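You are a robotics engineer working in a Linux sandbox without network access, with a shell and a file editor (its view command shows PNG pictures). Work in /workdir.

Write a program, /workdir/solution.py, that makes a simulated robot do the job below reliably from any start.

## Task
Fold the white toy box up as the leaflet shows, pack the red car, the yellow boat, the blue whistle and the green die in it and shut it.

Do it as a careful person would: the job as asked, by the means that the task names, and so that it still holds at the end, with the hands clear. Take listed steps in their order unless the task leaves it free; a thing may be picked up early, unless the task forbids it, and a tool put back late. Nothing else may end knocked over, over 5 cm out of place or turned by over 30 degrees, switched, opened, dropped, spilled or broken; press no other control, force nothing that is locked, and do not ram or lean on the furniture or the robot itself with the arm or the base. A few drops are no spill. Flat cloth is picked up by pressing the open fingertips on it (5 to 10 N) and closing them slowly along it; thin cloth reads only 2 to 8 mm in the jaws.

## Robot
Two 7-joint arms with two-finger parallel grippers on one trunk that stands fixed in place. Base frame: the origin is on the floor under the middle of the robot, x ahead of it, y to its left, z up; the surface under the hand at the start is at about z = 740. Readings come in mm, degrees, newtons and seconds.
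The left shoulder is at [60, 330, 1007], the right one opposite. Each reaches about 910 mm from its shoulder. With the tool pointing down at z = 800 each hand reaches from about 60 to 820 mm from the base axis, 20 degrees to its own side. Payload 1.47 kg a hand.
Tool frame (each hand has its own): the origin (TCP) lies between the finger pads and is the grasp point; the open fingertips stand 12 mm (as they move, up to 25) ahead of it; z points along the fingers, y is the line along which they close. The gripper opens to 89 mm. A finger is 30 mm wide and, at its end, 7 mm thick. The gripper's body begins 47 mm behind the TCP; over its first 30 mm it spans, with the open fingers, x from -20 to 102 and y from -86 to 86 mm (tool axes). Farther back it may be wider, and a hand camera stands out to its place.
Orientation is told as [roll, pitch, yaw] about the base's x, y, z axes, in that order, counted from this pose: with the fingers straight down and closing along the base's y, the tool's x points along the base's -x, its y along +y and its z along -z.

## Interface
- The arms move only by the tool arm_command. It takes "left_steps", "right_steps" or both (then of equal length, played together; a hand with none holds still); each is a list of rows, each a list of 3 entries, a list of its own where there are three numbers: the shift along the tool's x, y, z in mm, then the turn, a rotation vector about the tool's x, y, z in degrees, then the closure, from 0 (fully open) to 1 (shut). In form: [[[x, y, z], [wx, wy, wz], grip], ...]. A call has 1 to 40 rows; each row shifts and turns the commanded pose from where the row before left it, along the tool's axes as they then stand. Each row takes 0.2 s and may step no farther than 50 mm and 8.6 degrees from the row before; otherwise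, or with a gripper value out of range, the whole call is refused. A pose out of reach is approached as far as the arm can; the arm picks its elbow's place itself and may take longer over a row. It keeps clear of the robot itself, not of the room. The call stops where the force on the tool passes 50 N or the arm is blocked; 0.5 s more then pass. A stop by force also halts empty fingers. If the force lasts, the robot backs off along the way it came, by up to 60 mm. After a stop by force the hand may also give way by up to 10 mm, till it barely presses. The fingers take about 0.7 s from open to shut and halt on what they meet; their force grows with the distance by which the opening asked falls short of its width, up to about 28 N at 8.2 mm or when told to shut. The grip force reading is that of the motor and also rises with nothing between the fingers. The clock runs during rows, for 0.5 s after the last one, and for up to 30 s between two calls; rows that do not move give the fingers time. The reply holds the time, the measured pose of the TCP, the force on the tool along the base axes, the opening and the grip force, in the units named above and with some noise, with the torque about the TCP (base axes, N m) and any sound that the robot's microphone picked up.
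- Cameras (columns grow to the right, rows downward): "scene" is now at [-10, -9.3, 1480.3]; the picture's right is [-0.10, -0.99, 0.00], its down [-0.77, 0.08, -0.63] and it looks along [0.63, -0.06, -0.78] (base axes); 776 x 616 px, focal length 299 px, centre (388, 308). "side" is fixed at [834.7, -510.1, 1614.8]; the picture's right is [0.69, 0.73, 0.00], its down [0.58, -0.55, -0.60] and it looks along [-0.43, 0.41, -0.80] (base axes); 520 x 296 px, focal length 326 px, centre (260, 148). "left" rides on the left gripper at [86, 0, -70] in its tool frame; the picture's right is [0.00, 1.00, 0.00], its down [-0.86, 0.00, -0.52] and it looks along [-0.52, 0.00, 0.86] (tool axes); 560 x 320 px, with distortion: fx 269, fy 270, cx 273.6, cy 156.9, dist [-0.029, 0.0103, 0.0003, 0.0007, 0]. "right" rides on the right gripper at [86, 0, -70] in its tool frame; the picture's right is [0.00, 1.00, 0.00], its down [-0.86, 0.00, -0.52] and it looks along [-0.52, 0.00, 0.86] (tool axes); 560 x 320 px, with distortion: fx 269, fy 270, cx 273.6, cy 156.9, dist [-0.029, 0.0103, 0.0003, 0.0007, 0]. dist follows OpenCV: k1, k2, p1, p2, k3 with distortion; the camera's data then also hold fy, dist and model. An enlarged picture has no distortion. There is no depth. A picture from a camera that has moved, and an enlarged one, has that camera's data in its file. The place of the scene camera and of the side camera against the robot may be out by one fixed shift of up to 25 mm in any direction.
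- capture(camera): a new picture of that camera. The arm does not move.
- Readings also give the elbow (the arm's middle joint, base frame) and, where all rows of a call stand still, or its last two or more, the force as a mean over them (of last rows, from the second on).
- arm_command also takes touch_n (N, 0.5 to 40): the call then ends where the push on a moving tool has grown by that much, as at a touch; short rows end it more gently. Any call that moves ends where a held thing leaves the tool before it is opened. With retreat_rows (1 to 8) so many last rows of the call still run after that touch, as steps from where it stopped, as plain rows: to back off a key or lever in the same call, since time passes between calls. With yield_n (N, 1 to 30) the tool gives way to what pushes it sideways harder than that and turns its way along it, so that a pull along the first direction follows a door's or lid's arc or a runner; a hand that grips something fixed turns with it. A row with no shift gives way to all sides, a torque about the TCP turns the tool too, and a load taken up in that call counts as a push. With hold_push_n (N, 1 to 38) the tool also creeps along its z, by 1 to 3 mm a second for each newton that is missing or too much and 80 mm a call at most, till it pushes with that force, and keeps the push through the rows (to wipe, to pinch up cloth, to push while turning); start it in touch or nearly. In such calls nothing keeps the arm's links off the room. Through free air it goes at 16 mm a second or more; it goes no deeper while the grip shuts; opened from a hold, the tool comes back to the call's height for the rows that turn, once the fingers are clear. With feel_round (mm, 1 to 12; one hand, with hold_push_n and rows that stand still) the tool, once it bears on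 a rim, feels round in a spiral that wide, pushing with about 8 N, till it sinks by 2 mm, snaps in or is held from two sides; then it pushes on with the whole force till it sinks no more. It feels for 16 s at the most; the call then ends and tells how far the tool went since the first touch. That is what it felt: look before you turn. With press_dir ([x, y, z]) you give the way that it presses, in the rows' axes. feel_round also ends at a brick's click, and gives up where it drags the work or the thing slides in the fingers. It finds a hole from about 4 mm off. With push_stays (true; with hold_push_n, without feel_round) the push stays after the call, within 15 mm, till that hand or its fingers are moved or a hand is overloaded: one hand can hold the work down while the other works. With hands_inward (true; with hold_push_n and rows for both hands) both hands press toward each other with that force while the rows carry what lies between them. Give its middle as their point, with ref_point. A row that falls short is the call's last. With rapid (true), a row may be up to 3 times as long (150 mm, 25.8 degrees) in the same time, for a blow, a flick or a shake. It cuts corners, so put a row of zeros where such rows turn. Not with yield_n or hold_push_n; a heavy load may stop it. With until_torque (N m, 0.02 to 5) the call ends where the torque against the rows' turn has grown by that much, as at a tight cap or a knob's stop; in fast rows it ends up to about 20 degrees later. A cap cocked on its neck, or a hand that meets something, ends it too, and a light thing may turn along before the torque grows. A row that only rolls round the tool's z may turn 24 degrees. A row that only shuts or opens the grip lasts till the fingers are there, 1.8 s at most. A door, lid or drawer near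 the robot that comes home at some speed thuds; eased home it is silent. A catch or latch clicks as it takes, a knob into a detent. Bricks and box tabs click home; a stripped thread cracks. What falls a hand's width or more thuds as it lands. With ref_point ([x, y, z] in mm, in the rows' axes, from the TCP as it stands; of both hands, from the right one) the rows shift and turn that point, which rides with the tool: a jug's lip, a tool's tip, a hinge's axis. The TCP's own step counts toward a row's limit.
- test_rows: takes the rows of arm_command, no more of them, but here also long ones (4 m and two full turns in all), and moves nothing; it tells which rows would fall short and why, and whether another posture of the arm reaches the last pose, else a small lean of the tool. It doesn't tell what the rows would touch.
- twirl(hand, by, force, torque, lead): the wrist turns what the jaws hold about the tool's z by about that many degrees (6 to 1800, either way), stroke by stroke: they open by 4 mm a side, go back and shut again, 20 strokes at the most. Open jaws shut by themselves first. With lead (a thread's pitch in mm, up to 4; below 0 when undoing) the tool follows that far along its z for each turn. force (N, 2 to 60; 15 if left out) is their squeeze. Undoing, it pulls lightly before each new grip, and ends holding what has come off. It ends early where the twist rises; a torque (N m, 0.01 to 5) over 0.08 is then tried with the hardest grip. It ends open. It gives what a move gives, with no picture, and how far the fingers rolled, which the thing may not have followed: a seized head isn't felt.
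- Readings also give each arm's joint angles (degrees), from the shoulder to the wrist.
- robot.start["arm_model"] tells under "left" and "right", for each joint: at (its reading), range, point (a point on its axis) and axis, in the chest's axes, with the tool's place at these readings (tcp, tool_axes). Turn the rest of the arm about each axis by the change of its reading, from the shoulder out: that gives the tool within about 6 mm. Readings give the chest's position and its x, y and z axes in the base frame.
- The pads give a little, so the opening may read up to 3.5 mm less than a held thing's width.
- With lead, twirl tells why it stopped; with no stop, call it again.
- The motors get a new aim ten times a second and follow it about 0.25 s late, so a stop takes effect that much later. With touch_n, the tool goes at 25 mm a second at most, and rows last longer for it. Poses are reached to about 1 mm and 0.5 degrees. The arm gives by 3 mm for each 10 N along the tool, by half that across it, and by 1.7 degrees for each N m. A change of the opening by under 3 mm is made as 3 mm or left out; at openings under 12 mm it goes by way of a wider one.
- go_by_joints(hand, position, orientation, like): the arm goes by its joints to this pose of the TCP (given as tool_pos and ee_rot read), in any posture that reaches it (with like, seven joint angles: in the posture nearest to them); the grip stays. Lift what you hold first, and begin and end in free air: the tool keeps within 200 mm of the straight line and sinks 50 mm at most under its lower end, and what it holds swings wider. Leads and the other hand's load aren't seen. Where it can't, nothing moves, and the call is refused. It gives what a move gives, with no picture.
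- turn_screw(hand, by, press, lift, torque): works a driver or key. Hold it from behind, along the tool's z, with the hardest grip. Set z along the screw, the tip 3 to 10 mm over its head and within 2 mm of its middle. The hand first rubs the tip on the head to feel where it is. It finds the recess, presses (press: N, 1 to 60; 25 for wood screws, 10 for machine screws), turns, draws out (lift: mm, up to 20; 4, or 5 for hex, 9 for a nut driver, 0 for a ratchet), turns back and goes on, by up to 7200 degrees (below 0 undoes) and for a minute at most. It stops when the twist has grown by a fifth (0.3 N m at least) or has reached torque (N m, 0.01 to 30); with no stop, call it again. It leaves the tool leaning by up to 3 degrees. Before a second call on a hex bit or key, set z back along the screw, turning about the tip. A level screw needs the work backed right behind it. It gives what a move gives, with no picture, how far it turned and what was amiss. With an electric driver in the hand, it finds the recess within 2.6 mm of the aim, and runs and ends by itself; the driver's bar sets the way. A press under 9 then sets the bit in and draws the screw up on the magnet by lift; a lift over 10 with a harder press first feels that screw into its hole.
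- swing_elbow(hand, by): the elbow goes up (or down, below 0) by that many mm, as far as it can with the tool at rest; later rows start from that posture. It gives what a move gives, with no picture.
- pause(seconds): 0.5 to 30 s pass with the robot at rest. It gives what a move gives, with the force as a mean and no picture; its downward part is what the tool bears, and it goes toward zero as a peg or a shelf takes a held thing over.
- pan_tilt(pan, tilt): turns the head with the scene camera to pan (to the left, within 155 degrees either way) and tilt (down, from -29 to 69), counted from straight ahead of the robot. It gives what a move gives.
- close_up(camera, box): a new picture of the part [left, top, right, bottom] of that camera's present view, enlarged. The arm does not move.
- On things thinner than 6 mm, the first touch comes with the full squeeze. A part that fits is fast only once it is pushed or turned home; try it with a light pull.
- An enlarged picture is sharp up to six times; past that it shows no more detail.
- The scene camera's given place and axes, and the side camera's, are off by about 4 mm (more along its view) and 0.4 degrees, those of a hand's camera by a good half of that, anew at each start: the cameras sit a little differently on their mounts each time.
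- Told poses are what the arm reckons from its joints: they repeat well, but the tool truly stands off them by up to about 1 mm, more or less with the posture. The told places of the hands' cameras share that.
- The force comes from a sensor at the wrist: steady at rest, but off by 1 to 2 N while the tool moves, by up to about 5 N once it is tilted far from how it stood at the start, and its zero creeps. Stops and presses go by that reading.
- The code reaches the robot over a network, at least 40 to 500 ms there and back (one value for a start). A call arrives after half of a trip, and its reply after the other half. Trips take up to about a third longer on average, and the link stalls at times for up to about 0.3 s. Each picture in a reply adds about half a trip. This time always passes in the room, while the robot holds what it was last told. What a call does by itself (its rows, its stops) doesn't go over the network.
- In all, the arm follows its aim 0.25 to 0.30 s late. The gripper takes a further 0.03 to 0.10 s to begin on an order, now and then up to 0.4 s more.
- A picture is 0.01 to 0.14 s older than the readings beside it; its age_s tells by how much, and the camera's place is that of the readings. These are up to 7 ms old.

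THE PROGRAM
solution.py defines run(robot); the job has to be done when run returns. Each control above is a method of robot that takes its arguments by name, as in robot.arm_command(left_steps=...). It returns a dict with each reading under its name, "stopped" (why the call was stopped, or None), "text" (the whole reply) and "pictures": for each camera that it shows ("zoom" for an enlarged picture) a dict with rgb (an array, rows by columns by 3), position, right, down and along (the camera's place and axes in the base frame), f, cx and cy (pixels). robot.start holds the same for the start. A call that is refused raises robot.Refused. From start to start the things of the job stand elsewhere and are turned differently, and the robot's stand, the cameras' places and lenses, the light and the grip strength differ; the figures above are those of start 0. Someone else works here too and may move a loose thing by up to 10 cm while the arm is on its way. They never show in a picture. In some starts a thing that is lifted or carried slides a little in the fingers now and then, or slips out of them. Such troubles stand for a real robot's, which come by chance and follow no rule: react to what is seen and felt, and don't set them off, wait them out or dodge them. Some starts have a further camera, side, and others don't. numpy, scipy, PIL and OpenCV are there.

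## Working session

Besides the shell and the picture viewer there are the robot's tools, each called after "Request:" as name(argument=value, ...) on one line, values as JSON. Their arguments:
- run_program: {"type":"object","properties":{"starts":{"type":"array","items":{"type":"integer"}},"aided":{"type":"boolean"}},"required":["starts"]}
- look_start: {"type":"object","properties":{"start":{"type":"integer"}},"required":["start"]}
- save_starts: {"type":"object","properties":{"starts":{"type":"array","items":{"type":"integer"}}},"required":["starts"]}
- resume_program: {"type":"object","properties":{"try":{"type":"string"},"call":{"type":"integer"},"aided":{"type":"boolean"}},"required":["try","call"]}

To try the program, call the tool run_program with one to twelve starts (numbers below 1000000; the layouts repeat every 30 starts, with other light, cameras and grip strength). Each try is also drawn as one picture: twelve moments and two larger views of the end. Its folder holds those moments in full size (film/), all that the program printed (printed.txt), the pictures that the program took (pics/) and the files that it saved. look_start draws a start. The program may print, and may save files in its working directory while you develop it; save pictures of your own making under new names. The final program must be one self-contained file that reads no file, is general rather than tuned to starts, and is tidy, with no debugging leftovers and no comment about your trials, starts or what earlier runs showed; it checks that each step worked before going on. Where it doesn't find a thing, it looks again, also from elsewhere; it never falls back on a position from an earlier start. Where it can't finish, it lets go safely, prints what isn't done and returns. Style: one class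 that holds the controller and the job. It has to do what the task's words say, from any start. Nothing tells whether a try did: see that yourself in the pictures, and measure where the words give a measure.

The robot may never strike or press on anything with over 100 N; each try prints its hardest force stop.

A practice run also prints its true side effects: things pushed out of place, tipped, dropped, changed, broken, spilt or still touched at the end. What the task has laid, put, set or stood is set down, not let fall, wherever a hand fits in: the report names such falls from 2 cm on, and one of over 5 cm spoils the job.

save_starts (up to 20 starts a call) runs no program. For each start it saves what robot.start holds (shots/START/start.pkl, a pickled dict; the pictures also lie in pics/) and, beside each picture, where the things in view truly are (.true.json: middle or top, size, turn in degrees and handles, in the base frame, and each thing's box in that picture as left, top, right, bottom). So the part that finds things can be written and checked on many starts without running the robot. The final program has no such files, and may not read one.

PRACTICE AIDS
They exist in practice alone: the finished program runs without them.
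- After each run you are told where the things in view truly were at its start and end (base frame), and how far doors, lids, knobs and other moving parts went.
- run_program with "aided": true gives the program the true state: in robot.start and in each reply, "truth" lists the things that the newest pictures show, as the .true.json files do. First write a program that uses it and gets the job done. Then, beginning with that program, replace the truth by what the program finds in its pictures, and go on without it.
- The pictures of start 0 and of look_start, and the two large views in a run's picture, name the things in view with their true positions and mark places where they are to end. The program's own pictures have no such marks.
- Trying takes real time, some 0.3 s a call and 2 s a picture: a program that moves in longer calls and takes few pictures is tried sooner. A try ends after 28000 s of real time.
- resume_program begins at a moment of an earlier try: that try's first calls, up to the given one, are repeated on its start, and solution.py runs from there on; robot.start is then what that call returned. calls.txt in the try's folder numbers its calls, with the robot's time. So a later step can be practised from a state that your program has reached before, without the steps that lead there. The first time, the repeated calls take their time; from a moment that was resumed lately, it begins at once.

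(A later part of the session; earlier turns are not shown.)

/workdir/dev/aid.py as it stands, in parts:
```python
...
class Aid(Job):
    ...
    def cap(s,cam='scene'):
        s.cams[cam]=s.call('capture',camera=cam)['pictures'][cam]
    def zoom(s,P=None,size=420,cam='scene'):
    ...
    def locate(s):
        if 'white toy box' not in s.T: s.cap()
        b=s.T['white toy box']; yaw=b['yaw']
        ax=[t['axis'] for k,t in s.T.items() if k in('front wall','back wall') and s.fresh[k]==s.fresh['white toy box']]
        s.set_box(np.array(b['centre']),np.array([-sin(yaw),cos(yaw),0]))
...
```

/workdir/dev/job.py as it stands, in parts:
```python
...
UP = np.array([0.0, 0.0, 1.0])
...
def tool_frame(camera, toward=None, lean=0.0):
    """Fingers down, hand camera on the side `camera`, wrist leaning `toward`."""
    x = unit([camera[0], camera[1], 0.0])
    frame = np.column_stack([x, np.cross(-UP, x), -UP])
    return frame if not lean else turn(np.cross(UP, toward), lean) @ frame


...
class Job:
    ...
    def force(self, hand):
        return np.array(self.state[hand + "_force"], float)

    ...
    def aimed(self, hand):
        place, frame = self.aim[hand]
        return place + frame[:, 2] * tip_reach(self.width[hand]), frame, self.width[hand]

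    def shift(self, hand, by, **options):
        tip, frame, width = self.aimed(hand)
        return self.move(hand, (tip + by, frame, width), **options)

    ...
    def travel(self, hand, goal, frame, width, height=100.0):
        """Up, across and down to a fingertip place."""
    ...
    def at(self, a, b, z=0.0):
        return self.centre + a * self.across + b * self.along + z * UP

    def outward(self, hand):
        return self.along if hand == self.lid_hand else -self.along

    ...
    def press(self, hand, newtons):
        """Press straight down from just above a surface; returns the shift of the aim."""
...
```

```bash
cd /workdir && cat dev/job.py && cat dev/aid.py && cat mk2.sh && cat last.sh
```

```text
import cv2
import numpy as np
from scipy.spatial.transform import Rotation

UP = np.array([0.0, 0.0, 1.0])
HANDS = ("left", "right")
OPEN = 89.0
SHOULDER = {"left": np.array([60.0, 330.0, 1007.0]), "right": np.array([60.0, -330.0, 1007.0])}


def unit(v):
    v = np.asarray(v, float)
    return v / np.linalg.norm(v)


def turn(axis, degrees):
    return Rotation.from_rotvec(unit(axis) * np.radians(degrees)).as_matrix()


def cos(degrees):
    return np.cos(np.radians(degrees))


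def sin(degrees):
    return np.sin(np.radians(degrees))


def heading(v):
    return np.degrees(np.arctan2(v[1], v[0]))


def tool_frame(camera, toward=None, lean=0.0):
    """Fingers down, hand camera on the side `camera`, wrist leaning `toward`."""
    x = unit([camera[0], camera[1], 0.0])
    frame = np.column_stack([x, np.cross(-UP, x), -UP])
    return frame if not lean else turn(np.cross(UP, toward), lean) @ frame


def tip_reach(width):
    """How far the fingertips stand ahead of the TCP at this opening."""
    return np.sqrt(55.0 ** 2 - (width / 2 - 8.2) ** 2) - 30.8


class Trouble(Exception):
    """A step did not work."""


class Job:
    def __init__(self, robot):
        self.robot = robot
        self.state = dict(robot.start)
        self.table = 740.0
        self.pressed = {}
        self.aim = {h: self.pose(h) for h in HANDS}
        self.width = {h: float(np.clip(self.state[h + "_gripper_width"], 0, OPEN)) for h in HANDS}

    # ------------------------------------------------------------ motion
    def call(self, control, **arguments):
        reply = getattr(self.robot, control)(**arguments)
        self.state.update(reply)
        return reply

    def pose(self, hand):
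        angles = Rotation.from_euler("xyz", self.state[hand + "_ee_rot"], degrees=True)
        return np.array(self.state[hand + "_tool_pos"], float), angles.as_matrix() @ np.diag([-1.0, 1.0, -1.0])

    def force(self, hand):
        return np.array(self.state[hand + "_force"], float)

    def tip(self, hand):
        place, frame = self.pose(hand)
        return place + frame[:, 2] * tip_reach(self.state[hand + "_gripper_width"])

    def split(self, hand, frame):
        """A tool frame as (lean vector, heading of the camera), clear of the wrist's dead angle."""
        axis = np.cross(-UP, frame[:, 2])
        size = np.linalg.norm(axis)
        lean = axis / max(size, 1e-9) * np.arctan2(size, -frame[2, 2])
        azimuth = heading(Rotation.from_rotvec(-lean).apply(frame[:, 0]))
        dead = 160.0 if hand == "left" else 200.0
        return np.r_[lean, (azimuth - dead) % 360 + dead - 360]

    def rows(self, hand, way, speed):
        """Rows through waypoints (fingertip place, frame, opening), and where they end."""
        (place, frame), width = self.aim[hand], self.width[hand]
        rows = []
        for goal, goal_frame, goal_width in way:
            start, start_width = place + frame[:, 2] * tip_reach(width), width
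            a, b = self.split(hand, frame), self.split(hand, goal_frame)
            swing = np.degrees(np.linalg.norm(b[:3] - a[:3])) + abs(b[3] - a[3])
            count = int(np.ceil(max(np.linalg.norm(goal - start) / (0.2 * speed),
                                    swing / min(8.0, 0.2 * speed), 1.0)))
            for share in np.arange(1, count + 1) / count:
                c = a + (b - a) * share
                new_frame = Rotation.from_rotvec(c[:3]).as_matrix() @ tool_frame([cos(c[3]), sin(c[3])])
                width = start_width + (goal_width - start_width) * share
                new_place = start + (goal - start) * share - new_frame[:, 2] * tip_reach(width)
                rows.append([(frame.T @ (new_place - place)).tolist(),
                             Rotation.from_matrix(frame.T @ new_frame).as_rotvec(degrees=True).tolist(),
                             float(np.clip(1 - width / OPEN, 0, 1))])
                place, frame = new_place, new_frame
        return rows, (place, frame), width

    def move(self, hand, *way, speed=200.0, loose=8.0, **options):
        rows, end, width = self.rows(hand, way, speed)
        for i in range(0, len(rows), 40):
            reply = self.call("arm_command", **{hand + "_steps": rows[i:i + 40]}, **options)
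            if reply["stopped"]:
                break
        self.width[hand] = width
        miss = np.linalg.norm(self.pose(hand)[0] - end[0])
        self.aim[hand] = end
        if reply["stopped"] or miss > loose or "hold_push_n" in options:
            self.aim[hand] = self.pose(hand)
            if "hold_push_n" not in options and "touch_n" not in options:
                raise Trouble("the %s hand did not get there: %s" % (hand, reply["stopped"] or "%.0f mm short" % miss))
        return reply

    def aimed(self, hand):
        place, frame = self.aim[hand]
        return place + frame[:, 2] * tip_reach(self.width[hand]), frame, self.width[hand]

    def shift(self, hand, by, **options):
        tip, frame, width = self.aimed(hand)
        return self.move(hand, (tip + by, frame, width), **options)

    def settle(self, hand):
        """Take the measured pose of an unloaded hand as its aim."""
        self.aim[hand] = self.pose(hand)

    def jaws(self, hand, width):
        self.width[hand] = width
        self.call("arm_command", **{hand + "_steps": [[[0, 0, 0], [0, 0, 0], 1 - width / OPEN]]})
        return self.state[hand + "_gripper_width"]

    def push(self, hand, direction, newtons, steps, **options):
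        """Force-controlled push along `direction` while the tool makes these steps."""
        frame = self.aim[hand][1]
        grip = 1 - self.width[hand] / OPEN
        rows = [[(frame.T @ step).tolist(), [0, 0, 0], grip] for step in steps]
        reply = self.call("arm_command", **{hand + "_steps": rows}, hold_push_n=newtons,
                          press_dir=(frame.T @ direction).tolist(), **options)
        self.aim[hand] = (self.pose(hand)[0], frame)
        return reply

    def travel(self, hand, goal, frame, width, height=100.0):
        """Up, across and down to a fingertip place."""
        tip, now, opening = self.aimed(hand)
        level = self.table + height
        way = [(np.r_[tip[:2], level], now, opening)] if tip[2] < level - 3 else []
        way.append((np.r_[goal[:2], max(level, goal[2])], frame, width))
        if goal[2] < level - 3:
            way.append((goal, frame, width))
        self.tuck_elbow(hand)
        self.move(hand, *way)

    def elbow_out(self, hand):
        """How far the elbow stands outside the upright plane through shoulder and wrist."""
        place, frame = self.pose(hand)
        normal = unit(np.cross(UP, place - 250 * frame[:, 2] - SHOULDER[hand]))
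        return (np.array(self.state[hand + "_elbow"]) - SHOULDER[hand]) @ normal * (1 if hand == "left" else -1)

    def tuck_elbow(self, hand):
        if abs(self.elbow_out(hand)) > 50:
            self.call("swing_elbow", hand=hand, by=150)
            self.settle(hand)

    def wait(self, seconds):
        self.call("pause", seconds=seconds)

    # ------------------------------------------------------------ box frame
    def set_box(self, centre, along):
        """`along` points from the front wall to the lid; `across` away from the robot."""
        self.centre = np.r_[centre[:2], self.table]
        self.along = unit(np.r_[along[:2], 0.0])
        across = np.cross(self.along, UP)
        self.across = across if across[0] > 0 else -across
        self.front_hand, self.lid_hand = HANDS if self.along[1] < 0 else HANDS[::-1]

    def at(self, a, b, z=0.0):
        return self.centre + a * self.across + b * self.along + z * UP

    def outward(self, hand):
        return self.along if hand == self.lid_hand else -self.along

    def stand_by(self, hand):
        side = 1.0 if hand == "left" else -1.0
        self.travel(hand, np.array([self.centre[0] - 60, side * 290, self.table + 170]),
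                    tool_frame([1, 0]), self.width[hand], 130)

    # ------------------------------------------------------------ folding moves
    def yielding(self, hand, place):
        """The shift of the aim that adds one newton of downward push, and no sideways one."""
        arm = place - SHOULDER[hand]
        reach = np.linalg.norm(arm[:2])
        return -UP * 0.15 + 1.5e-6 * reach * (arm[2] * np.r_[arm[:2], 0] / reach - reach * UP)

    def press(self, hand, newtons):
        """Press straight down from just above a surface; returns the shift of the aim."""
        idle, tip = self.force(hand)[2], self.aimed(hand)[0]
        step = self.yielding(hand, tip)
        self.move(hand, (tip - 3 * UP, *self.aimed(hand)[1:]),
                  (tip - 3 * UP + step * newtons * 0.9, *self.aimed(hand)[1:]), speed=30, loose=30)
        for _ in range(2):
            missing = newtons - (self.force(hand)[2] - idle)
            if abs(missing) > 0.2 * newtons:
                self.shift(hand, step * np.clip(missing, -8, 8), speed=30, loose=30)
        return self.aimed(hand)[0] - tip

    def hold_down(self, hand, a, b, lean=25.0, newtons=22.0, camera=None):
        frame = tool_frame(self.across if camera is None else camera, self.outward(hand), lean)
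        self.travel(hand, self.at(a, b, 5 + 7 * sin(lean)), frame, 0.0)
        self.pressed[hand] = self.press(hand, newtons)

    def let_up(self, hand):
        tip, frame, width = self.aimed(hand)
        tip = tip - self.pressed.pop(hand)
        self.move(hand, (tip, frame, width), (tip + 10 * UP, frame, width), speed=60)

    def pry(self, hand, crease, inward, length, camera):
        """Raise a flat panel by pushing on its free edge till it buckles up. Returns the felt crease."""
        frame = tool_frame(camera)
        edge = crease - inward * length
        self.travel(hand, edge - inward * 10 + 3 * UP, frame, 0.0)
        if inward[0] > 0.7:
            self.shift(hand, -3.7 * UP, speed=10)
        else:
            self.press(hand, 12)
        self.push(hand, inward, 10, [np.zeros(3)] * 8)
        felt = self.tip(hand)
        for _ in range(4):
            self.push(hand, inward, 10, [1.0 * UP] * 9)
            if self.tip(hand)[2] > self.table + 5:
                break
        if (self.tip(hand) - felt) @ inward > 10:
            raise Trouble("the panel slipped off the finger")
        heights = np.linspace(self.tip(hand)[2] - self.table, 0.68 * length, 13)
        runs = -np.sqrt(length ** 2 - heights ** 2)
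        self.push(hand, inward, 10, [dz * UP + dx * inward for dz, dx in zip(np.diff(heights), np.diff(runs))])
        tip = self.tip(hand)
        angle = np.degrees(np.arcsin(min((tip[2] - self.table) / length, 1)))
        hinge = np.r_[(tip + inward * (7 + length * cos(angle)))[:2], self.table]
        self.move(hand, *[(hinge - inward * (7 + length * cos(t)) + UP * (length * sin(t) - 4), frame, 0.0)
                          for t in (58, 70, 82, 94, 104)], speed=50, loose=15)
        self.move(hand, (hinge - inward * (0.45 * length + 7) + UP * (length - 8), frame, 0.0),
                  (hinge - inward * (length + 7) + UP * 0.65 * length, frame, 0.0), speed=100, loose=15)
        self.settle(hand)
        return hinge

    def overfold(self, hand, hinge, inward, length, camera, angle):
        """Sweep a raised panel over to `angle` and hold it there, so that it stays upright."""
        frame = tool_frame(camera)
        radius = length - 12

        def touching(t, r):
            return hinge - inward * (r * cos(t) + sin(t) + 7) + UP * (1 + r * sin(t) - cos(t)), frame, 0.0

        start = (hinge - inward * (length + 7) + UP * 0.35 * length, frame, 0.0)
        arc = [(hinge - inward * 14 + UP * (radius - 12), frame, 0.0), touching(115, radius - 7)]
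        arc += [touching(t, radius) for t in np.linspace(132, angle, 3)]
        self.move(hand, start, *arc, speed=60)
        self.shift(hand, arc[-1][0] - self.tip(hand), speed=20)
        self.wait(8)
        self.move(hand, *arc[-2::-1], start, speed=80)

    def fold_panel(self, hand, crease, inward, length, camera, angle):
        hinge = self.pry(hand, crease, inward, length, camera)
        self.overfold(hand, hinge, inward, length, camera, angle)

    def fold_side(self, side):
        worker, holder = self.front_hand, self.lid_hand
        self.locate()
        self.hold_down(holder, -side * 50, 30)
        self.fold_panel(worker, self.at(side * 86, -10), -side * self.across, 52.3, self.outward(worker), 142)
        self.shift(worker, 80 * UP)
        self.let_up(holder)

    def move_box(self, centre):
        """Take the blank by its near side wall and slide it square to the robot."""
        hand = self.front_hand
        self.locate()
        lean = 7.0
        grasp = self.at(-86 - 20 * sin(lean), 0, 21)
        frame = tool_frame(self.outward(hand), -self.across, lean)
        self.travel(hand, grasp, frame, 36.0)
        self.jaws(hand, 0.0)
        goal_along = np.array([0, np.sign(self.along[1]), 0])
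        twist = (heading(goal_along) - heading(self.along) + 180) % 360 - 180
        tip = self.aimed(hand)[0]
        way = []
        for share in np.linspace(0, 1, 6)[1:]:
            spin = turn(UP, twist * share)
            middle = self.centre + (np.r_[centre, self.table] - self.centre) * share
            way.append((middle + spin @ (tip - self.centre), spin @ frame, 0.0))
        self.move(hand, *way, speed=60)
        self.jaws(hand, 36.0)
        self.shift(hand, 80 * UP)

    def fold_ear(self, side, end):
        """Pinch an ear, roll it in about its upright crease and hold it there."""
        hand = self.lid_hand if end > 0 else self.front_hand
        lean = 6.0
        axis = UP * cos(lean) + side * self.across * sin(lean)
        hinge = self.at(side * 86, end * 69.7, 1) + axis * 22
        arm = end * self.along * 37
        frame = tool_frame(-side * end * self.along, side * self.across, lean)
        axis = axis * np.sign(np.cross(arm, -side * self.across) @ axis)

        def rolled(t):
            return hinge + turn(axis, t) @ arm, turn(axis, t) @ frame, 0.0

        self.travel(hand, hinge + arm, frame, 32.0)
        self.jaws(hand, 0.0)
        self.move(hand, *[rolled(t) for t in np.arange(7, 148, 7)])
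        self.wait(10)
        self.move(hand, *[rolled(t) for t in np.arange(140, 83, -7)])
        self.jaws(hand, 24.0)
        self.shift(hand, 80 * UP)

    def fold_ears(self, end):
        holder = self.front_hand if end > 0 else self.lid_hand
        worker = self.lid_hand if end > 0 else self.front_hand
        self.locate()
        self.stand_by(worker)
        self.hold_down(holder, 0, -end * 150, newtons=15)
        for side in (-1, 1):
            self.fold_ear(side, end)
            self.locate()
        self.let_up(holder)


np.set_printoptions(precision=1, suppress=True, linewidth=220)
SHORT={'right side':'Rs','left side':'Ls','front wall':'fw','wall top':'top','inner wall':'in','back wall':'bw','lid':'lid','lid flap':'flap','left lid wing':'Lw','right lid wing':'Rw','left front ear':'Lfe','right front ear':'Rfe','left back ear':'Lbe','right back ear':'Rbe'}
class Aid(Job):
    verbose=True
    def __init__(s,robot):
        s.T={}; s.fresh={}; s.n=0; s.shown={}; s.cams=dict(robot.start.get('pictures') or {})
        super().__init__(robot); s.note(robot.start)
        for h in HANDS:
            if s.width[h]<3: s.width[h]=0.
    def note(s,r):
        for t in r.get('truth') or []:
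            k=t['name'].replace('white toy box ',''); s.T[k]=t; s.fresh[k]=s.n
    def call(s,control,**a):
        r=super().call(control,**a); s.n+=1; s.note(r)
        extra=[(k,str(r[k])[:120]) for k in r if k not in ('stopped','text','truth','pictures','clock','chest position','chest axes','head pan, tilt') and not k.startswith(('left_','right_')) and 'joints allow' not in k and not k.startswith('stop')]
        if s.verbose or extra or (r.get('stopped') and 'touch_n' not in a):
            hs=[h for h in HANDS if h+'_steps' in a or a.get('hand')==h]
            txt=''
            for h in hs:
                t=s.tip(h)
                if hasattr(s,'centre'): t=np.array([(t-s.centre)@v for v in (s.across,s.along,UP)])
                txt+=' %s%s w%.0f e%.0f'%(h[0],t,s.state[h+'_gripper_width'],s.elbow_out(h))
            ch={SHORT[k]:t['now'] for k,t in s.T.items() if 'now' in t and abs(t['now']-s.shown.get(k,0))>.9}
            for k,t in s.T.items():
                if 'now' in t and SHORT[k] in ch: s.shown[k]=t['now']
            b=s.T.get('white toy box'); bt=''
            if b and (b['centre'],b['yaw'],b['tilt'])!=s.shown.get('box'): s.shown['box']=(b['centre'],b['yaw'],b['tilt']); bt='box%s %.0f/%.0f'%(np.array(b['centre']).astype(int),b['yaw'],b['tilt'])
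            if control not in('capture','close_up') or ch or bt:
                print('%d %.0fs%s%s L%s R%s'%(s.n,s.state['clock'],'' if control=='arm_command' else ' '+control,txt,s.force('left').round().astype(int),s.force('right').round().astype(int)),' '.join('%s=%.0f'%kv for kv in ch.items()),bt,(r.get('stopped') or '')[:70],extra or '')
        return r
    def angles(s):
        print('ANGLES',' '.join('%s=%.1f'%(SHORT[k],s.T[k]['now']) for k in SHORT if k in s.T))
    def cap(s,cam='scene'):
        s.cams[cam]=s.call('capture',camera=cam)['pictures'][cam]
    def zoom(s,P=None,size=420,cam='scene'):
        P=s.at(0,30,30) if P is None else P
        if cam not in s.cams or cam in HANDS: s.cap(cam)
        c=s.cams[cam]
        d=np.asarray(P,float)-c['position']; z=d@np.array(c['along'])
        u=c['cx']+c['f']*(d@np.array(c['right']))/z; v=c['cy']+c['f']*(d@np.array(c['down']))/z
        H,W=c['rgb'].shape[:2]; w=c['f']*size/z/2; hh=w*H/W
        u=np.clip(u,w,W-w); v=np.clip(v,hh,H-hh)
        s.call('close_up',camera=cam,box=[int(u-w),int(v-hh),int(u+w),int(v+hh)])
    def locate(s):
        if 'white toy box' not in s.T: s.cap()
        b=s.T['white toy box']; yaw=b['yaw']
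        ax=[t['axis'] for k,t in s.T.items() if k in('front wall','back wall') and s.fresh[k]==s.fresh['white toy box']]
        s.set_box(np.array(b['centre']),np.array([-sin(yaw),cos(yaw),0]))
    def unwind(s):
        for h,y in (('left',260),('right',-260)):
            s.call('go_by_joints',hand=h,position=[430.,y,1000.],orientation=[0,0,180.],like=[10.,5,0,100,0,75,15])
            s.settle(h); print(s.state[h+'_joint angles'])


def staged(robot,body):
    """dev: log to a file so that the reply stays short"""
    import contextlib,traceback
    with open('log.txt','w') as f, contextlib.redirect_stdout(f):
        j=Aid(robot)
        try: body(j)
        except Exception:
            print(traceback.format_exc()[-500:])
            try: j.zoom()
            except Exception: pass
        j.angles()
    print(''.join(open('log.txt').readlines()[-2:]))
def run(robot): staged(robot,body)
#!/bin/bash
cat /workdir/dev/job.py /workdir/dev/aid.py - > /workdir/solution.py
python3 -m py_compile /workdir/solution.py
#!/bin/bash
# last.sh [from] [to]: printed output of the newest run
d=$(ls -d /workdir/runs/* | tail -1); date +%T; echo $d; sed -n "${1:-1},${2:-400}p" $d/log.txt | cut -c1-230
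```

```bash
cd /workdir; ls; ls runs; ls dev
```

```text
__pycache__
dev
last.sh
mk.sh
mk2.sh
pics
runs
shots
solution.py
start0
002_start0
003_start1
004_start1
005_start1
006_start1
007_start1
008_start1
009_start1
010_start1
011_start1
012_start1
013_start1
014_start1
015_start1
016_start1
017_start1
018_start1
019_start1
020_start0
020_start1
021_start1
022_start1
a.png
aid.py
all.png
b.png
job.py
kin.py
leaf.png
lib.py
m.png
mont.py
r.png
rect.py
top.py
top1.py
```

```bash
cd /workdir && tail -20 solution.py; cat runs/022_start1/log.txt | cut -c1-220; ls runs/022_start1 runs/022_start1/*/ | head -60
```

```text
def staged(robot,body):
    """dev: log to a file so that the reply stays short"""
    import contextlib,traceback
    with open('log.txt','w') as f, contextlib.redirect_stdout(f):
        j=Aid(robot)
        try: body(j)
        except Exception:
            print(traceback.format_exc()[-500:])
            try: j.zoom()
            except Exception: pass
        j.angles()
    print(''.join(open('log.txt').readlines()[-2:]))
def run(robot): staged(robot,body)
def body(j):
    j.locate(); j.unwind()
    j.fold_side(-1); j.stand_by(j.lid_hand)
    j.move_box(np.array([520,85.]))
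    j.fold_side(1); j.zoom()
    j.fold_ears(-1); j.zoom()
    j.fold_ears(1); j.zoom()
1 5s go_by_joints l[-130.2 -184.5  249.3] w89 e-4 L[0 0 0] R[0 0 0]  box[557  73 741] 179/0  
[8.1, -19.3, 2.3, 130.9, 0.8, 68.1, 10.0]
2 8s go_by_joints r[-120.8  335.6  248.5] w89 e-1 L[0 0 0] R[1 0 0]    
[10.3, -19.0, 0.4, 130.7, 0.2, 68.4, 10.5]
3 12s r[50.  29.5  8.3] w0 e16 L[0 0 0] R[1 0 0]    
4 14s r[49.6 30.4  2.8] w0 e17 L[0 0 0] R[-1 -1 16]    
5 15s r[49.6 30.3  2.7] w0 e18 L[0 0 0] R[-2 -1 21]    
6 20s l[-147.9  -10.1    3.7] w0 e31 L[0 0 0] R[-2 -2 22]    
7 22s l[-148.5  -10.1    0.1] w0 e32 L[0 0 2] R[-2 -2 21]    
8 24s l[-143.4  -10.2    0.1] w0 e34 L[-10   0   8] R[-1 -1 20]    
9 27s l[-140.7  -11.2    4.2] w0 e33 L[-9  2  0] R[ 2  0 19] Rs=4 box[559  73 741] 178/0  
10 30s l[-138.1  -11.2   13.4] w0 e30 L[-9  2  0] R[ 3  0 20] Rs=15 box[560  73 741] 178/0  
11 33s l[-122.6  -10.6   38.3] w0 e27 L[-6  2  3] R[ 3  0 20] Rs=48 box[561  73 741] 178/0  
12 36s l[-71.6 -10.3  46.8] w0 e32 L[-2  0  0] R[ 3  0 20] Rs=111   
13 37s l[-135.7  -10.1   34.7] w0 e23 L[0 0 0] R[ 3  0 20] Rs=55   
14 40s l[-56.4 -10.6  27.6] w0 e35 L[-2  0  3] R[ 3  0 20] Rfe=-3 Rs=140 Rbe=-3   
15 42s l[-55.9 -10.3  26.9] w0 e35 L[-2  0  3] R[ 3  0 20] Rfe=-7 Rs=142 Rbe=-7   
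16 50s pause L[-2  0  2] R[ 3  0 20] Rfe=-8 Rbe=-8   
17 53s l[-140.1  -10.8   17.5] w0 e26 L[0 0 0] R[ 3  0 20] Rfe=-1 Rs=84 Rbe=-1   
18 55s l[-139.6  -10.3   98.4] w0 e3 L[0 0 0] R[ 3 -1 20]    
19 56s r[49.7 29.7 19. ] w0 e16 L[0 0 0] R[ 1 -1  0]  box[558  72 741] 178/0  
20 60s r[-54.1 363.  170.5] w0 e1 L[0 0 0] R[0 0 0]    
21 62s l[-89.   -0.1  19.6] w36 e35 L[0 0 0] R[0 0 0]    
22 64s l[-88.9  -0.2  19.3] w2 e34 L[0 0 0] R[0 0 0] Rs=83   
23 66s l[-126.7   -8.5   19.9] w2 e27 L[0 0 0] R[0 0 0]  box[520  84 741] 180/0  
24 67s l[-126.8   -8.3   20.2] w36 e27 L[0 0 0] R[0 0 0]    
25 68s l[-127.5   -8.8   99.6] w36 e1 L[0 0 0] R[ 0 -1  0]    
26 72s r[-49.5  30.1   9. ] w0 e21 L[0 0 0] R[1 0 0]    
27 74s r[-50.   29.9   2.8] w0 e24 L[0 0 0] R[ 0  1 15]    
28 75s r[-50.   29.9   2.7] w0 e25 L[0 0 0] R[-1  0 21]    
29 79s l[148.3 -10.3   3.7] w0 e35 L[0 0 0] R[-1  0 22]    
30 80s l[147.9 -10.3  -0.3] w0 e35 L[-2  1 10] R[-1  0 21]    
31 83s l[137.3 -10.4   1.5] w0 e36 L[5 0 9] R[-1  0 21]    
32 85s l[116.2 -10.6   2.1] w0 e37 L[1 0 1] R[-1  0 21]    
33 88s l[ 79.4 -11.2  10.3] w0 e39 L[0 0 0] R[-1  0 21]    
lution.py", line 274, in fold_side
    self.fold_panel(worker, self.at(side * 86, -10), -side * self.across, 52.3, self.outward(worker), 142)
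    ~~~~~~~~~~~~~~~^^^^^^^^^^^^^^^^^^^^^^^^^^^^^^^^^^^^^^^^^^^^^^^^^^^^^^^^^^^^^^^^^^^^^^^^^^^^^^^^^^^^^^^
  File "solution.py", line 267, in fold_panel
    hinge = self.pry(hand, crease, inward, length, camera)
  File "solution.py", line 236, in pry
    raise Trouble("the panel slipped off the finger")
<run_path>.Trouble: the panel slipped off the finger

ANGLES Rs=82.8 Ls=-0.0 fw=0.0 top=-0.0 in=-0.0 bw=0.2 lid=-0.2 flap=0.0 Lw=0.0 Rw=0.0 Lfe=0.0 Rfe=-0.8 Lbe=0.2 Rbe=-0.9
runs/022_start1:
calls.txt
film
film.png
log.txt
pics
printed.txt
solution.py

runs/022_start1/film/:
00_0s.png
01_8s.png
02_20s.png
03_27s.png
04_33s.png
05_40s.png
06_56s.png
07_62s.png
08_68s.png
09_74s.png
10_85s.png
11_89s.png

runs/022_start1/pics/:
000_left.json
000_left.png
000_right.json
000_right.png
000_scene.json
000_scene.png
000_side.json
000_side.png
047_zoom.json
047_zoom.png
```

View /workdir/start0/pics/000_scene.png

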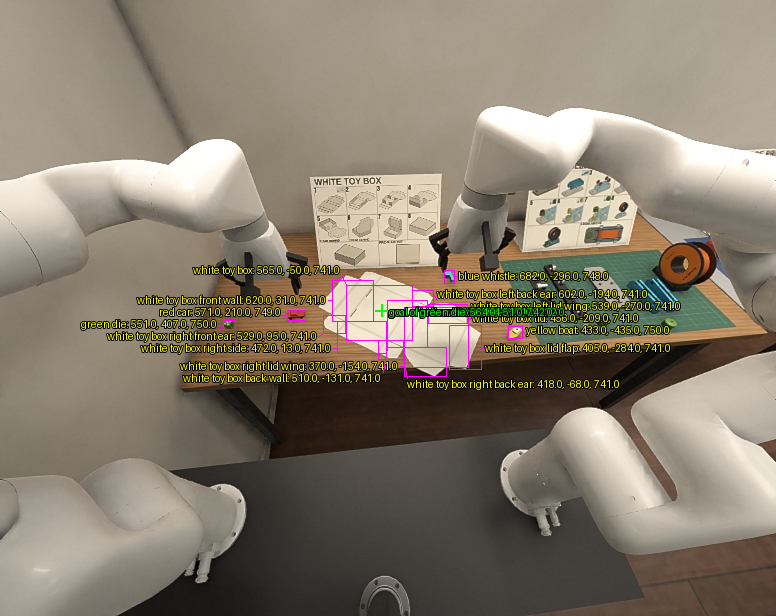

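View /workdir/dev/leaf.png

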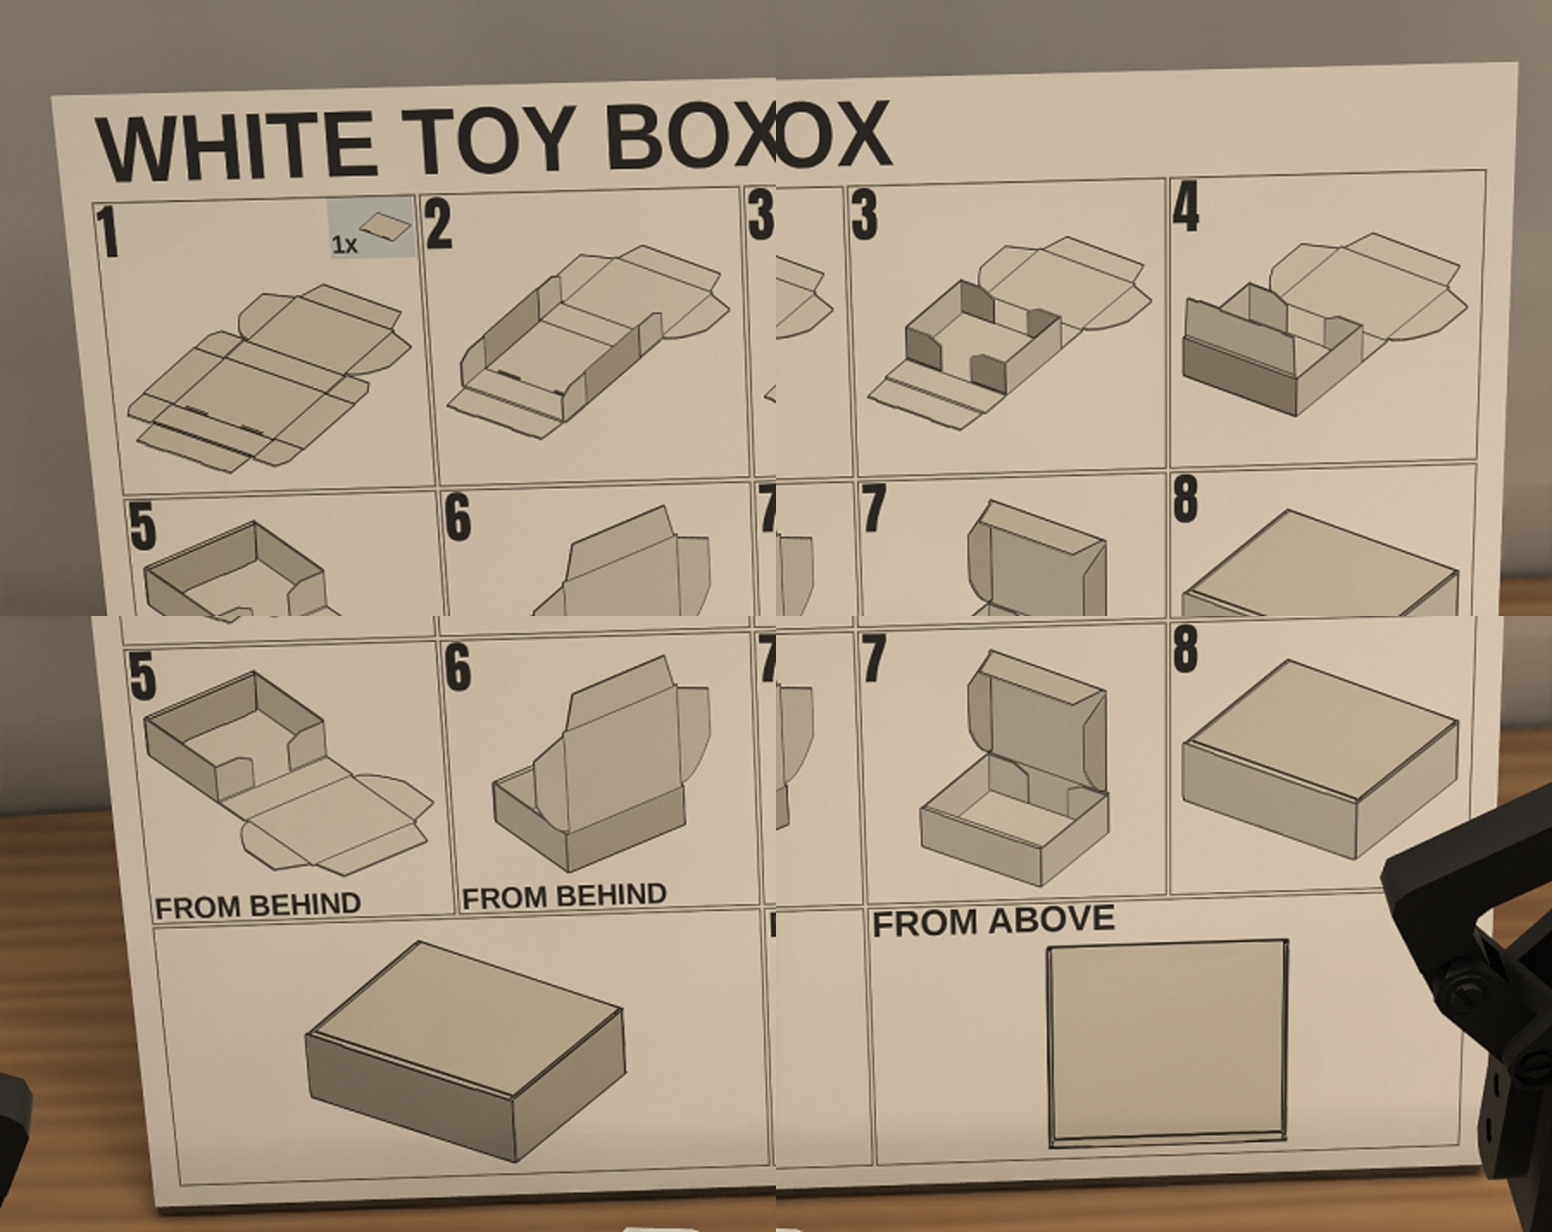

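```bash
cd /workdir && ./mk2.sh <<'EOF'
def body(j):
    j.cap(); j.locate()
    h='left'; inward=-j.across; frame=tool_frame(j.outward(h))
    edge=j.at(138.3,-10)
    j.travel(h, edge-inward*11+3*UP, frame, 0.)
    j.press(h,3)
    for i in range(16):
        j.shift(h,inward*0.7,speed=10,loose=30)
        print('     F',j.force(h),'aim',(j.aimed(h)[0]-j.centre)@j.across, j.state[h+'_ee_rot'])
        if abs(j.force(h)[0])>14: break
    j.zoom(edge,120,'side' if False else 'scene')
EOF
```

```text
(no output)
```

Request:
resume_program(try="022_start1", call=28, aided=true)

```text
start 1: the program ran to its end; ended at 98 s after 20 calls; force stops 0; side effects: order box is still touched; order box left side is still touched; picture: runs/023_start1/film.png
truly, at the start (base frame, mm): white toy box middle [557.0, 73.0, 741.0], turned 179.0 degrees; red car middle [514.0, 417.0, 749.0], turned -73.0 degrees; white toy box inside top [557.0, 72.0, 742.0], turned 179.0 degrees; yellow boat middle [820.0, -345.0, 750.0], turned -41.0 degrees; blue whistle middle [647.0, -408.0, 748.0], turned -94.0 degrees; green die middle [678.0, 366.0, 750.0], turned 95.0 degrees; white toy box inner wall middle [561.0, 227.0, 741.0], turned to -0.0 degrees (shut 90.0, open 0.0); white toy box right front ear middle [448.0, 174.0, 741.0], turned to -0.0 degrees (shut 90.0, open 0.0); white toy box wall top middle [560.0, 199.0, 741.0], turned to -0.0 degrees (shut 90.0, open 0.0); white toy box front wall middle [559.0, 171.0, 741.0], turned to -0.0 degrees (shut 90.0, open 0.0); white toy box right lid wing middle [450.0, -121.0, 741.0], turned to 0.0 degrees (shut 90.0, open 0.0); white toy box lid flap middle [550.0, -210.0, 741.0], turned to 0.0 degrees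 (shut 90.0, open 0.0); white toy box right side middle [445.0, 75.0, 741.0], turned to -0.0 degrees (shut 90.0, open 0.0); white toy box left front ear middle [671.0, 169.0, 741.0], turned to -0.0 degrees (shut 90.0, open 0.0); white toy box lid middle [552.0, -120.0, 741.0], turned to 0.0 degrees (shut 90.0, open 0.0); white toy box right back ear middle [443.0, -22.0, 741.0], turned to 0.0 degrees (shut 90.0, open 0.0)
truly, at the end (base frame, mm): white toy box middle [520.0, 84.0, 741.0], turned 180.0 degrees; red car middle [514.0, 417.0, 749.0], turned -73.0 degrees; white toy box inside top [520.0, 83.0, 742.0], turned 180.0 degrees; yellow boat middle [820.0, -345.0, 750.0], turned -41.0 degrees; blue whistle middle [647.0, -408.0, 748.0], turned -94.0 degrees; green die middle [678.0, 366.0, 750.0], turned 95.0 degrees; white toy box left side middle [632.0, 84.0, 741.0], turned to -0.1 degrees (shut 90.0, open 0.0); white toy box right side middle [431.0, 84.0, 767.0], turned to 82.8 degrees (shut 90.0, open 0.0); white toy box right back ear middle [430.0, -13.0, 766.0], turned to -0.9 degrees (shut 90.0, open 0.0); white toy box back wall middle [520.0, -14.0, 741.0], turned to 0.2 degrees (shut 90.0, open 0.0); white toy box left front ear middle [632.0, 183.0, 741.0], turned to 0.0 degrees (shut 90.0, open 0.0); white toy box left back ear middle [632.0, -14.0, 741.0], turned to 0.1 degrees (shut 90.0, open 0.0); white toy box right front ear middle [431.0, 183.0, 766.0], turned to -0.8 degrees (shut 90.0, open 0.0); white toy box front wall middle [521.0, 182.0, 741.0], turned to 0.0 degrees (shut 90.0, open 0.0); white toy box lid middle [520.0, -109.0, 741.0], turned to -0.2 degrees (shut 90.0, open 0.0); white toy box right lid wing middle [417.0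, -112.0, 741.0], turned to 0.0 degrees (shut 90.0, open 0.0)
truly, parts that move: white toy box inner wall turns from 90 (shut) to 0 (open) degrees: -0 at the start, -0 to -0 on the way, -0 at the end; white toy box right front ear turns from 90 (shut) to 0 (open) degrees: -0 at the start, -8.5 to -0 on the way, -0.8 at the end; white toy box wall top turns from 90 (shut) to 0 (open) degrees: -0 at the start, -0 to -0 on the way, 0 at the end; white toy box front wall turns from 90 (shut) to 0 (open) degrees: -0 at the start, -0 to -0 on the way, 0 at the end; white toy box right lid wing turns from 90 (shut) to 0 (open) degrees: 0 at the start, 0 to 0 on the way, 0 at the end; white toy box lid flap turns from 90 (shut) to 0 (open) degrees: 0 at the start, 0 to 0 on the way, 0 at the end; white toy box right side turns from 90 (shut) to 0 (open) degrees: -0 at the start, -0 to 141.9 on the way, 82.8 at the end; white toy box left front ear turns from 90 (shut) to 0 (open) degrees: -0 at the start, -0 to -0 on the way, 0 at the end
     F [2.6 0.2 4. ] aim 137.4485364399992 [0.1, 0.2, -90.0]
ANGLES Rs=82.8 Ls=-0.1 fw=0.0 top=0.0 bw=0.2 lid=-0.2 Rw=0.0 Lfe=0.0 Rfe=-0.8 Lbe=0.1 Rbe=-0.9
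```

```bash
cd /workdir && ./last.sh
```

```text
09:29:50
/workdir/runs/023_start1
1 75s capture L[0 0 0] R[-1  0 21] Rs=83 box[520  84 741] 180/0  [('taken', '')]
2 78s l[150.  -10.8   3. ] w0 e35 L[0 0 0] R[-1  0 21]    
3 80s l[149.1  -9.6   0. ] w0 e35 L[-2  1  4] R[-1  0 21]    
4 81s l[149.1  -9.7   0. ] w0 e36 L[0 0 3] R[-2  0 22]    
     F [0.  0.3 3.4] aim 147.94853643999988 [0.0, 0.2, -90.1]
5 82s l[148.8  -9.6  -0.1] w0 e36 L[2 0 3] R[-1  0 21]    
     F [1.5 0.3 2.7] aim 147.24853643999984 [0.0, 0.1, -90.0]
6 83s l[148.8  -9.5  -0.1] w0 e36 L[2 0 3] R[-1  0 21]    
     F [1.5 0.2 2.7] aim 146.5485364399998 [0.0, 0.1, -90.0]
7 84s l[147.8  -9.7  -0.2] w0 e36 L[2 0 3] R[-1  0 21]    
     F [1.9 0.4 2.9] aim 145.84853643999975 [0.0, 0.1, -90.0]
8 85s l[147.3  -9.9  -0.2] w0 e35 L[2 0 3] R[-1  0 21]    
     F [ 1.9 -0.4  2.9] aim 145.1485364399997 [0.0, 0.1, -90.0]
9 86s l[147.  -10.   -0.4] w0 e35 L[2 0 3] R[-1  0 21]    
     F [2.1 0.3 3.2] aim 144.44853643999966 [0.0, 0.1, -90.0]
10 87s l[145.7  -9.7  -0.2] w0 e36 L[2 0 3] R[-1  0 21]    
     F [2.1 0.2 3.3] aim 143.7485364399996 [0.0, 0.1, -90.0]
11 88s l[144.4  -9.8  -0.2] w0 e37 L[2 0 3] R[-1  0 21]    
     F [2.  0.3 3.4] aim 143.04853643999957 [0.0, 0.1, -90.0]
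12 90s l[144.2  -9.8  -0.3] w0 e37 L[3 0 3] R[-1  0 21]    
     F [2.9 0.1 3. ] aim 142.34853643999952 [0.1, 0.1, -90.0]
13 91s l[143.2 -10.    0.5] w0 e36 L[2 0 4] R[-2  0 22]    
     F [2.3 0.4 4.3] aim 141.64853643999948 [0.1, 0.1, -90.0]
14 92s l[143.2 -10.1   0.7] w0 e37 L[2 0 4] R[-1  0 21]    
     F [2.3 0.4 3.9] aim 140.94853643999943 [0.0, 0.2, -90.0]
15 93s l[142.7  -9.9   1.2] w0 e37 L[3 0 4] R[-1  0 21]    
     F [2.7 0.3 4.2] aim 140.24853643999938 [0.1, 0.2, -90.0]
16 94s l[141.8 -10.2   1.5] w0 e36 L[ 2 -1  4] R[-1  0 21]    
     F [ 2.5 -0.6  4. ] aim 139.54853643999934 [0.1, 0.1, -90.1]
17 95s l[141.   -9.7   1.3] w0 e36 L[3 0 4] R[-1  0 21]    
     F [2.6 0.3 4. ] aim 138.8485364399993 [0.1, 0.1, -90.0]
18 96s l[140.9  -9.8   1.3] w0 e36 L[2 0 4] R[-1  0 21]    
     F [2.5 0.3 3.9] aim 138.14853643999925 [0.1, 0.2, -90.0]
19 97s l[140.2 -10.    1.5] w0 e36 L[3 0 4] R[-1  0 21]    
     F [2.6 0.2 4. ] aim 137.4485364399992 [0.1, 0.2, -90.0]
ANGLES Rs=82.8 Ls=-0.1 fw=0.0 top=0.0 bw=0.2 lid=-0.2 Rw=0.0 Lfe=0.0 Rfe=-0.8 Lbe=0.1 Rbe=-0.9
```

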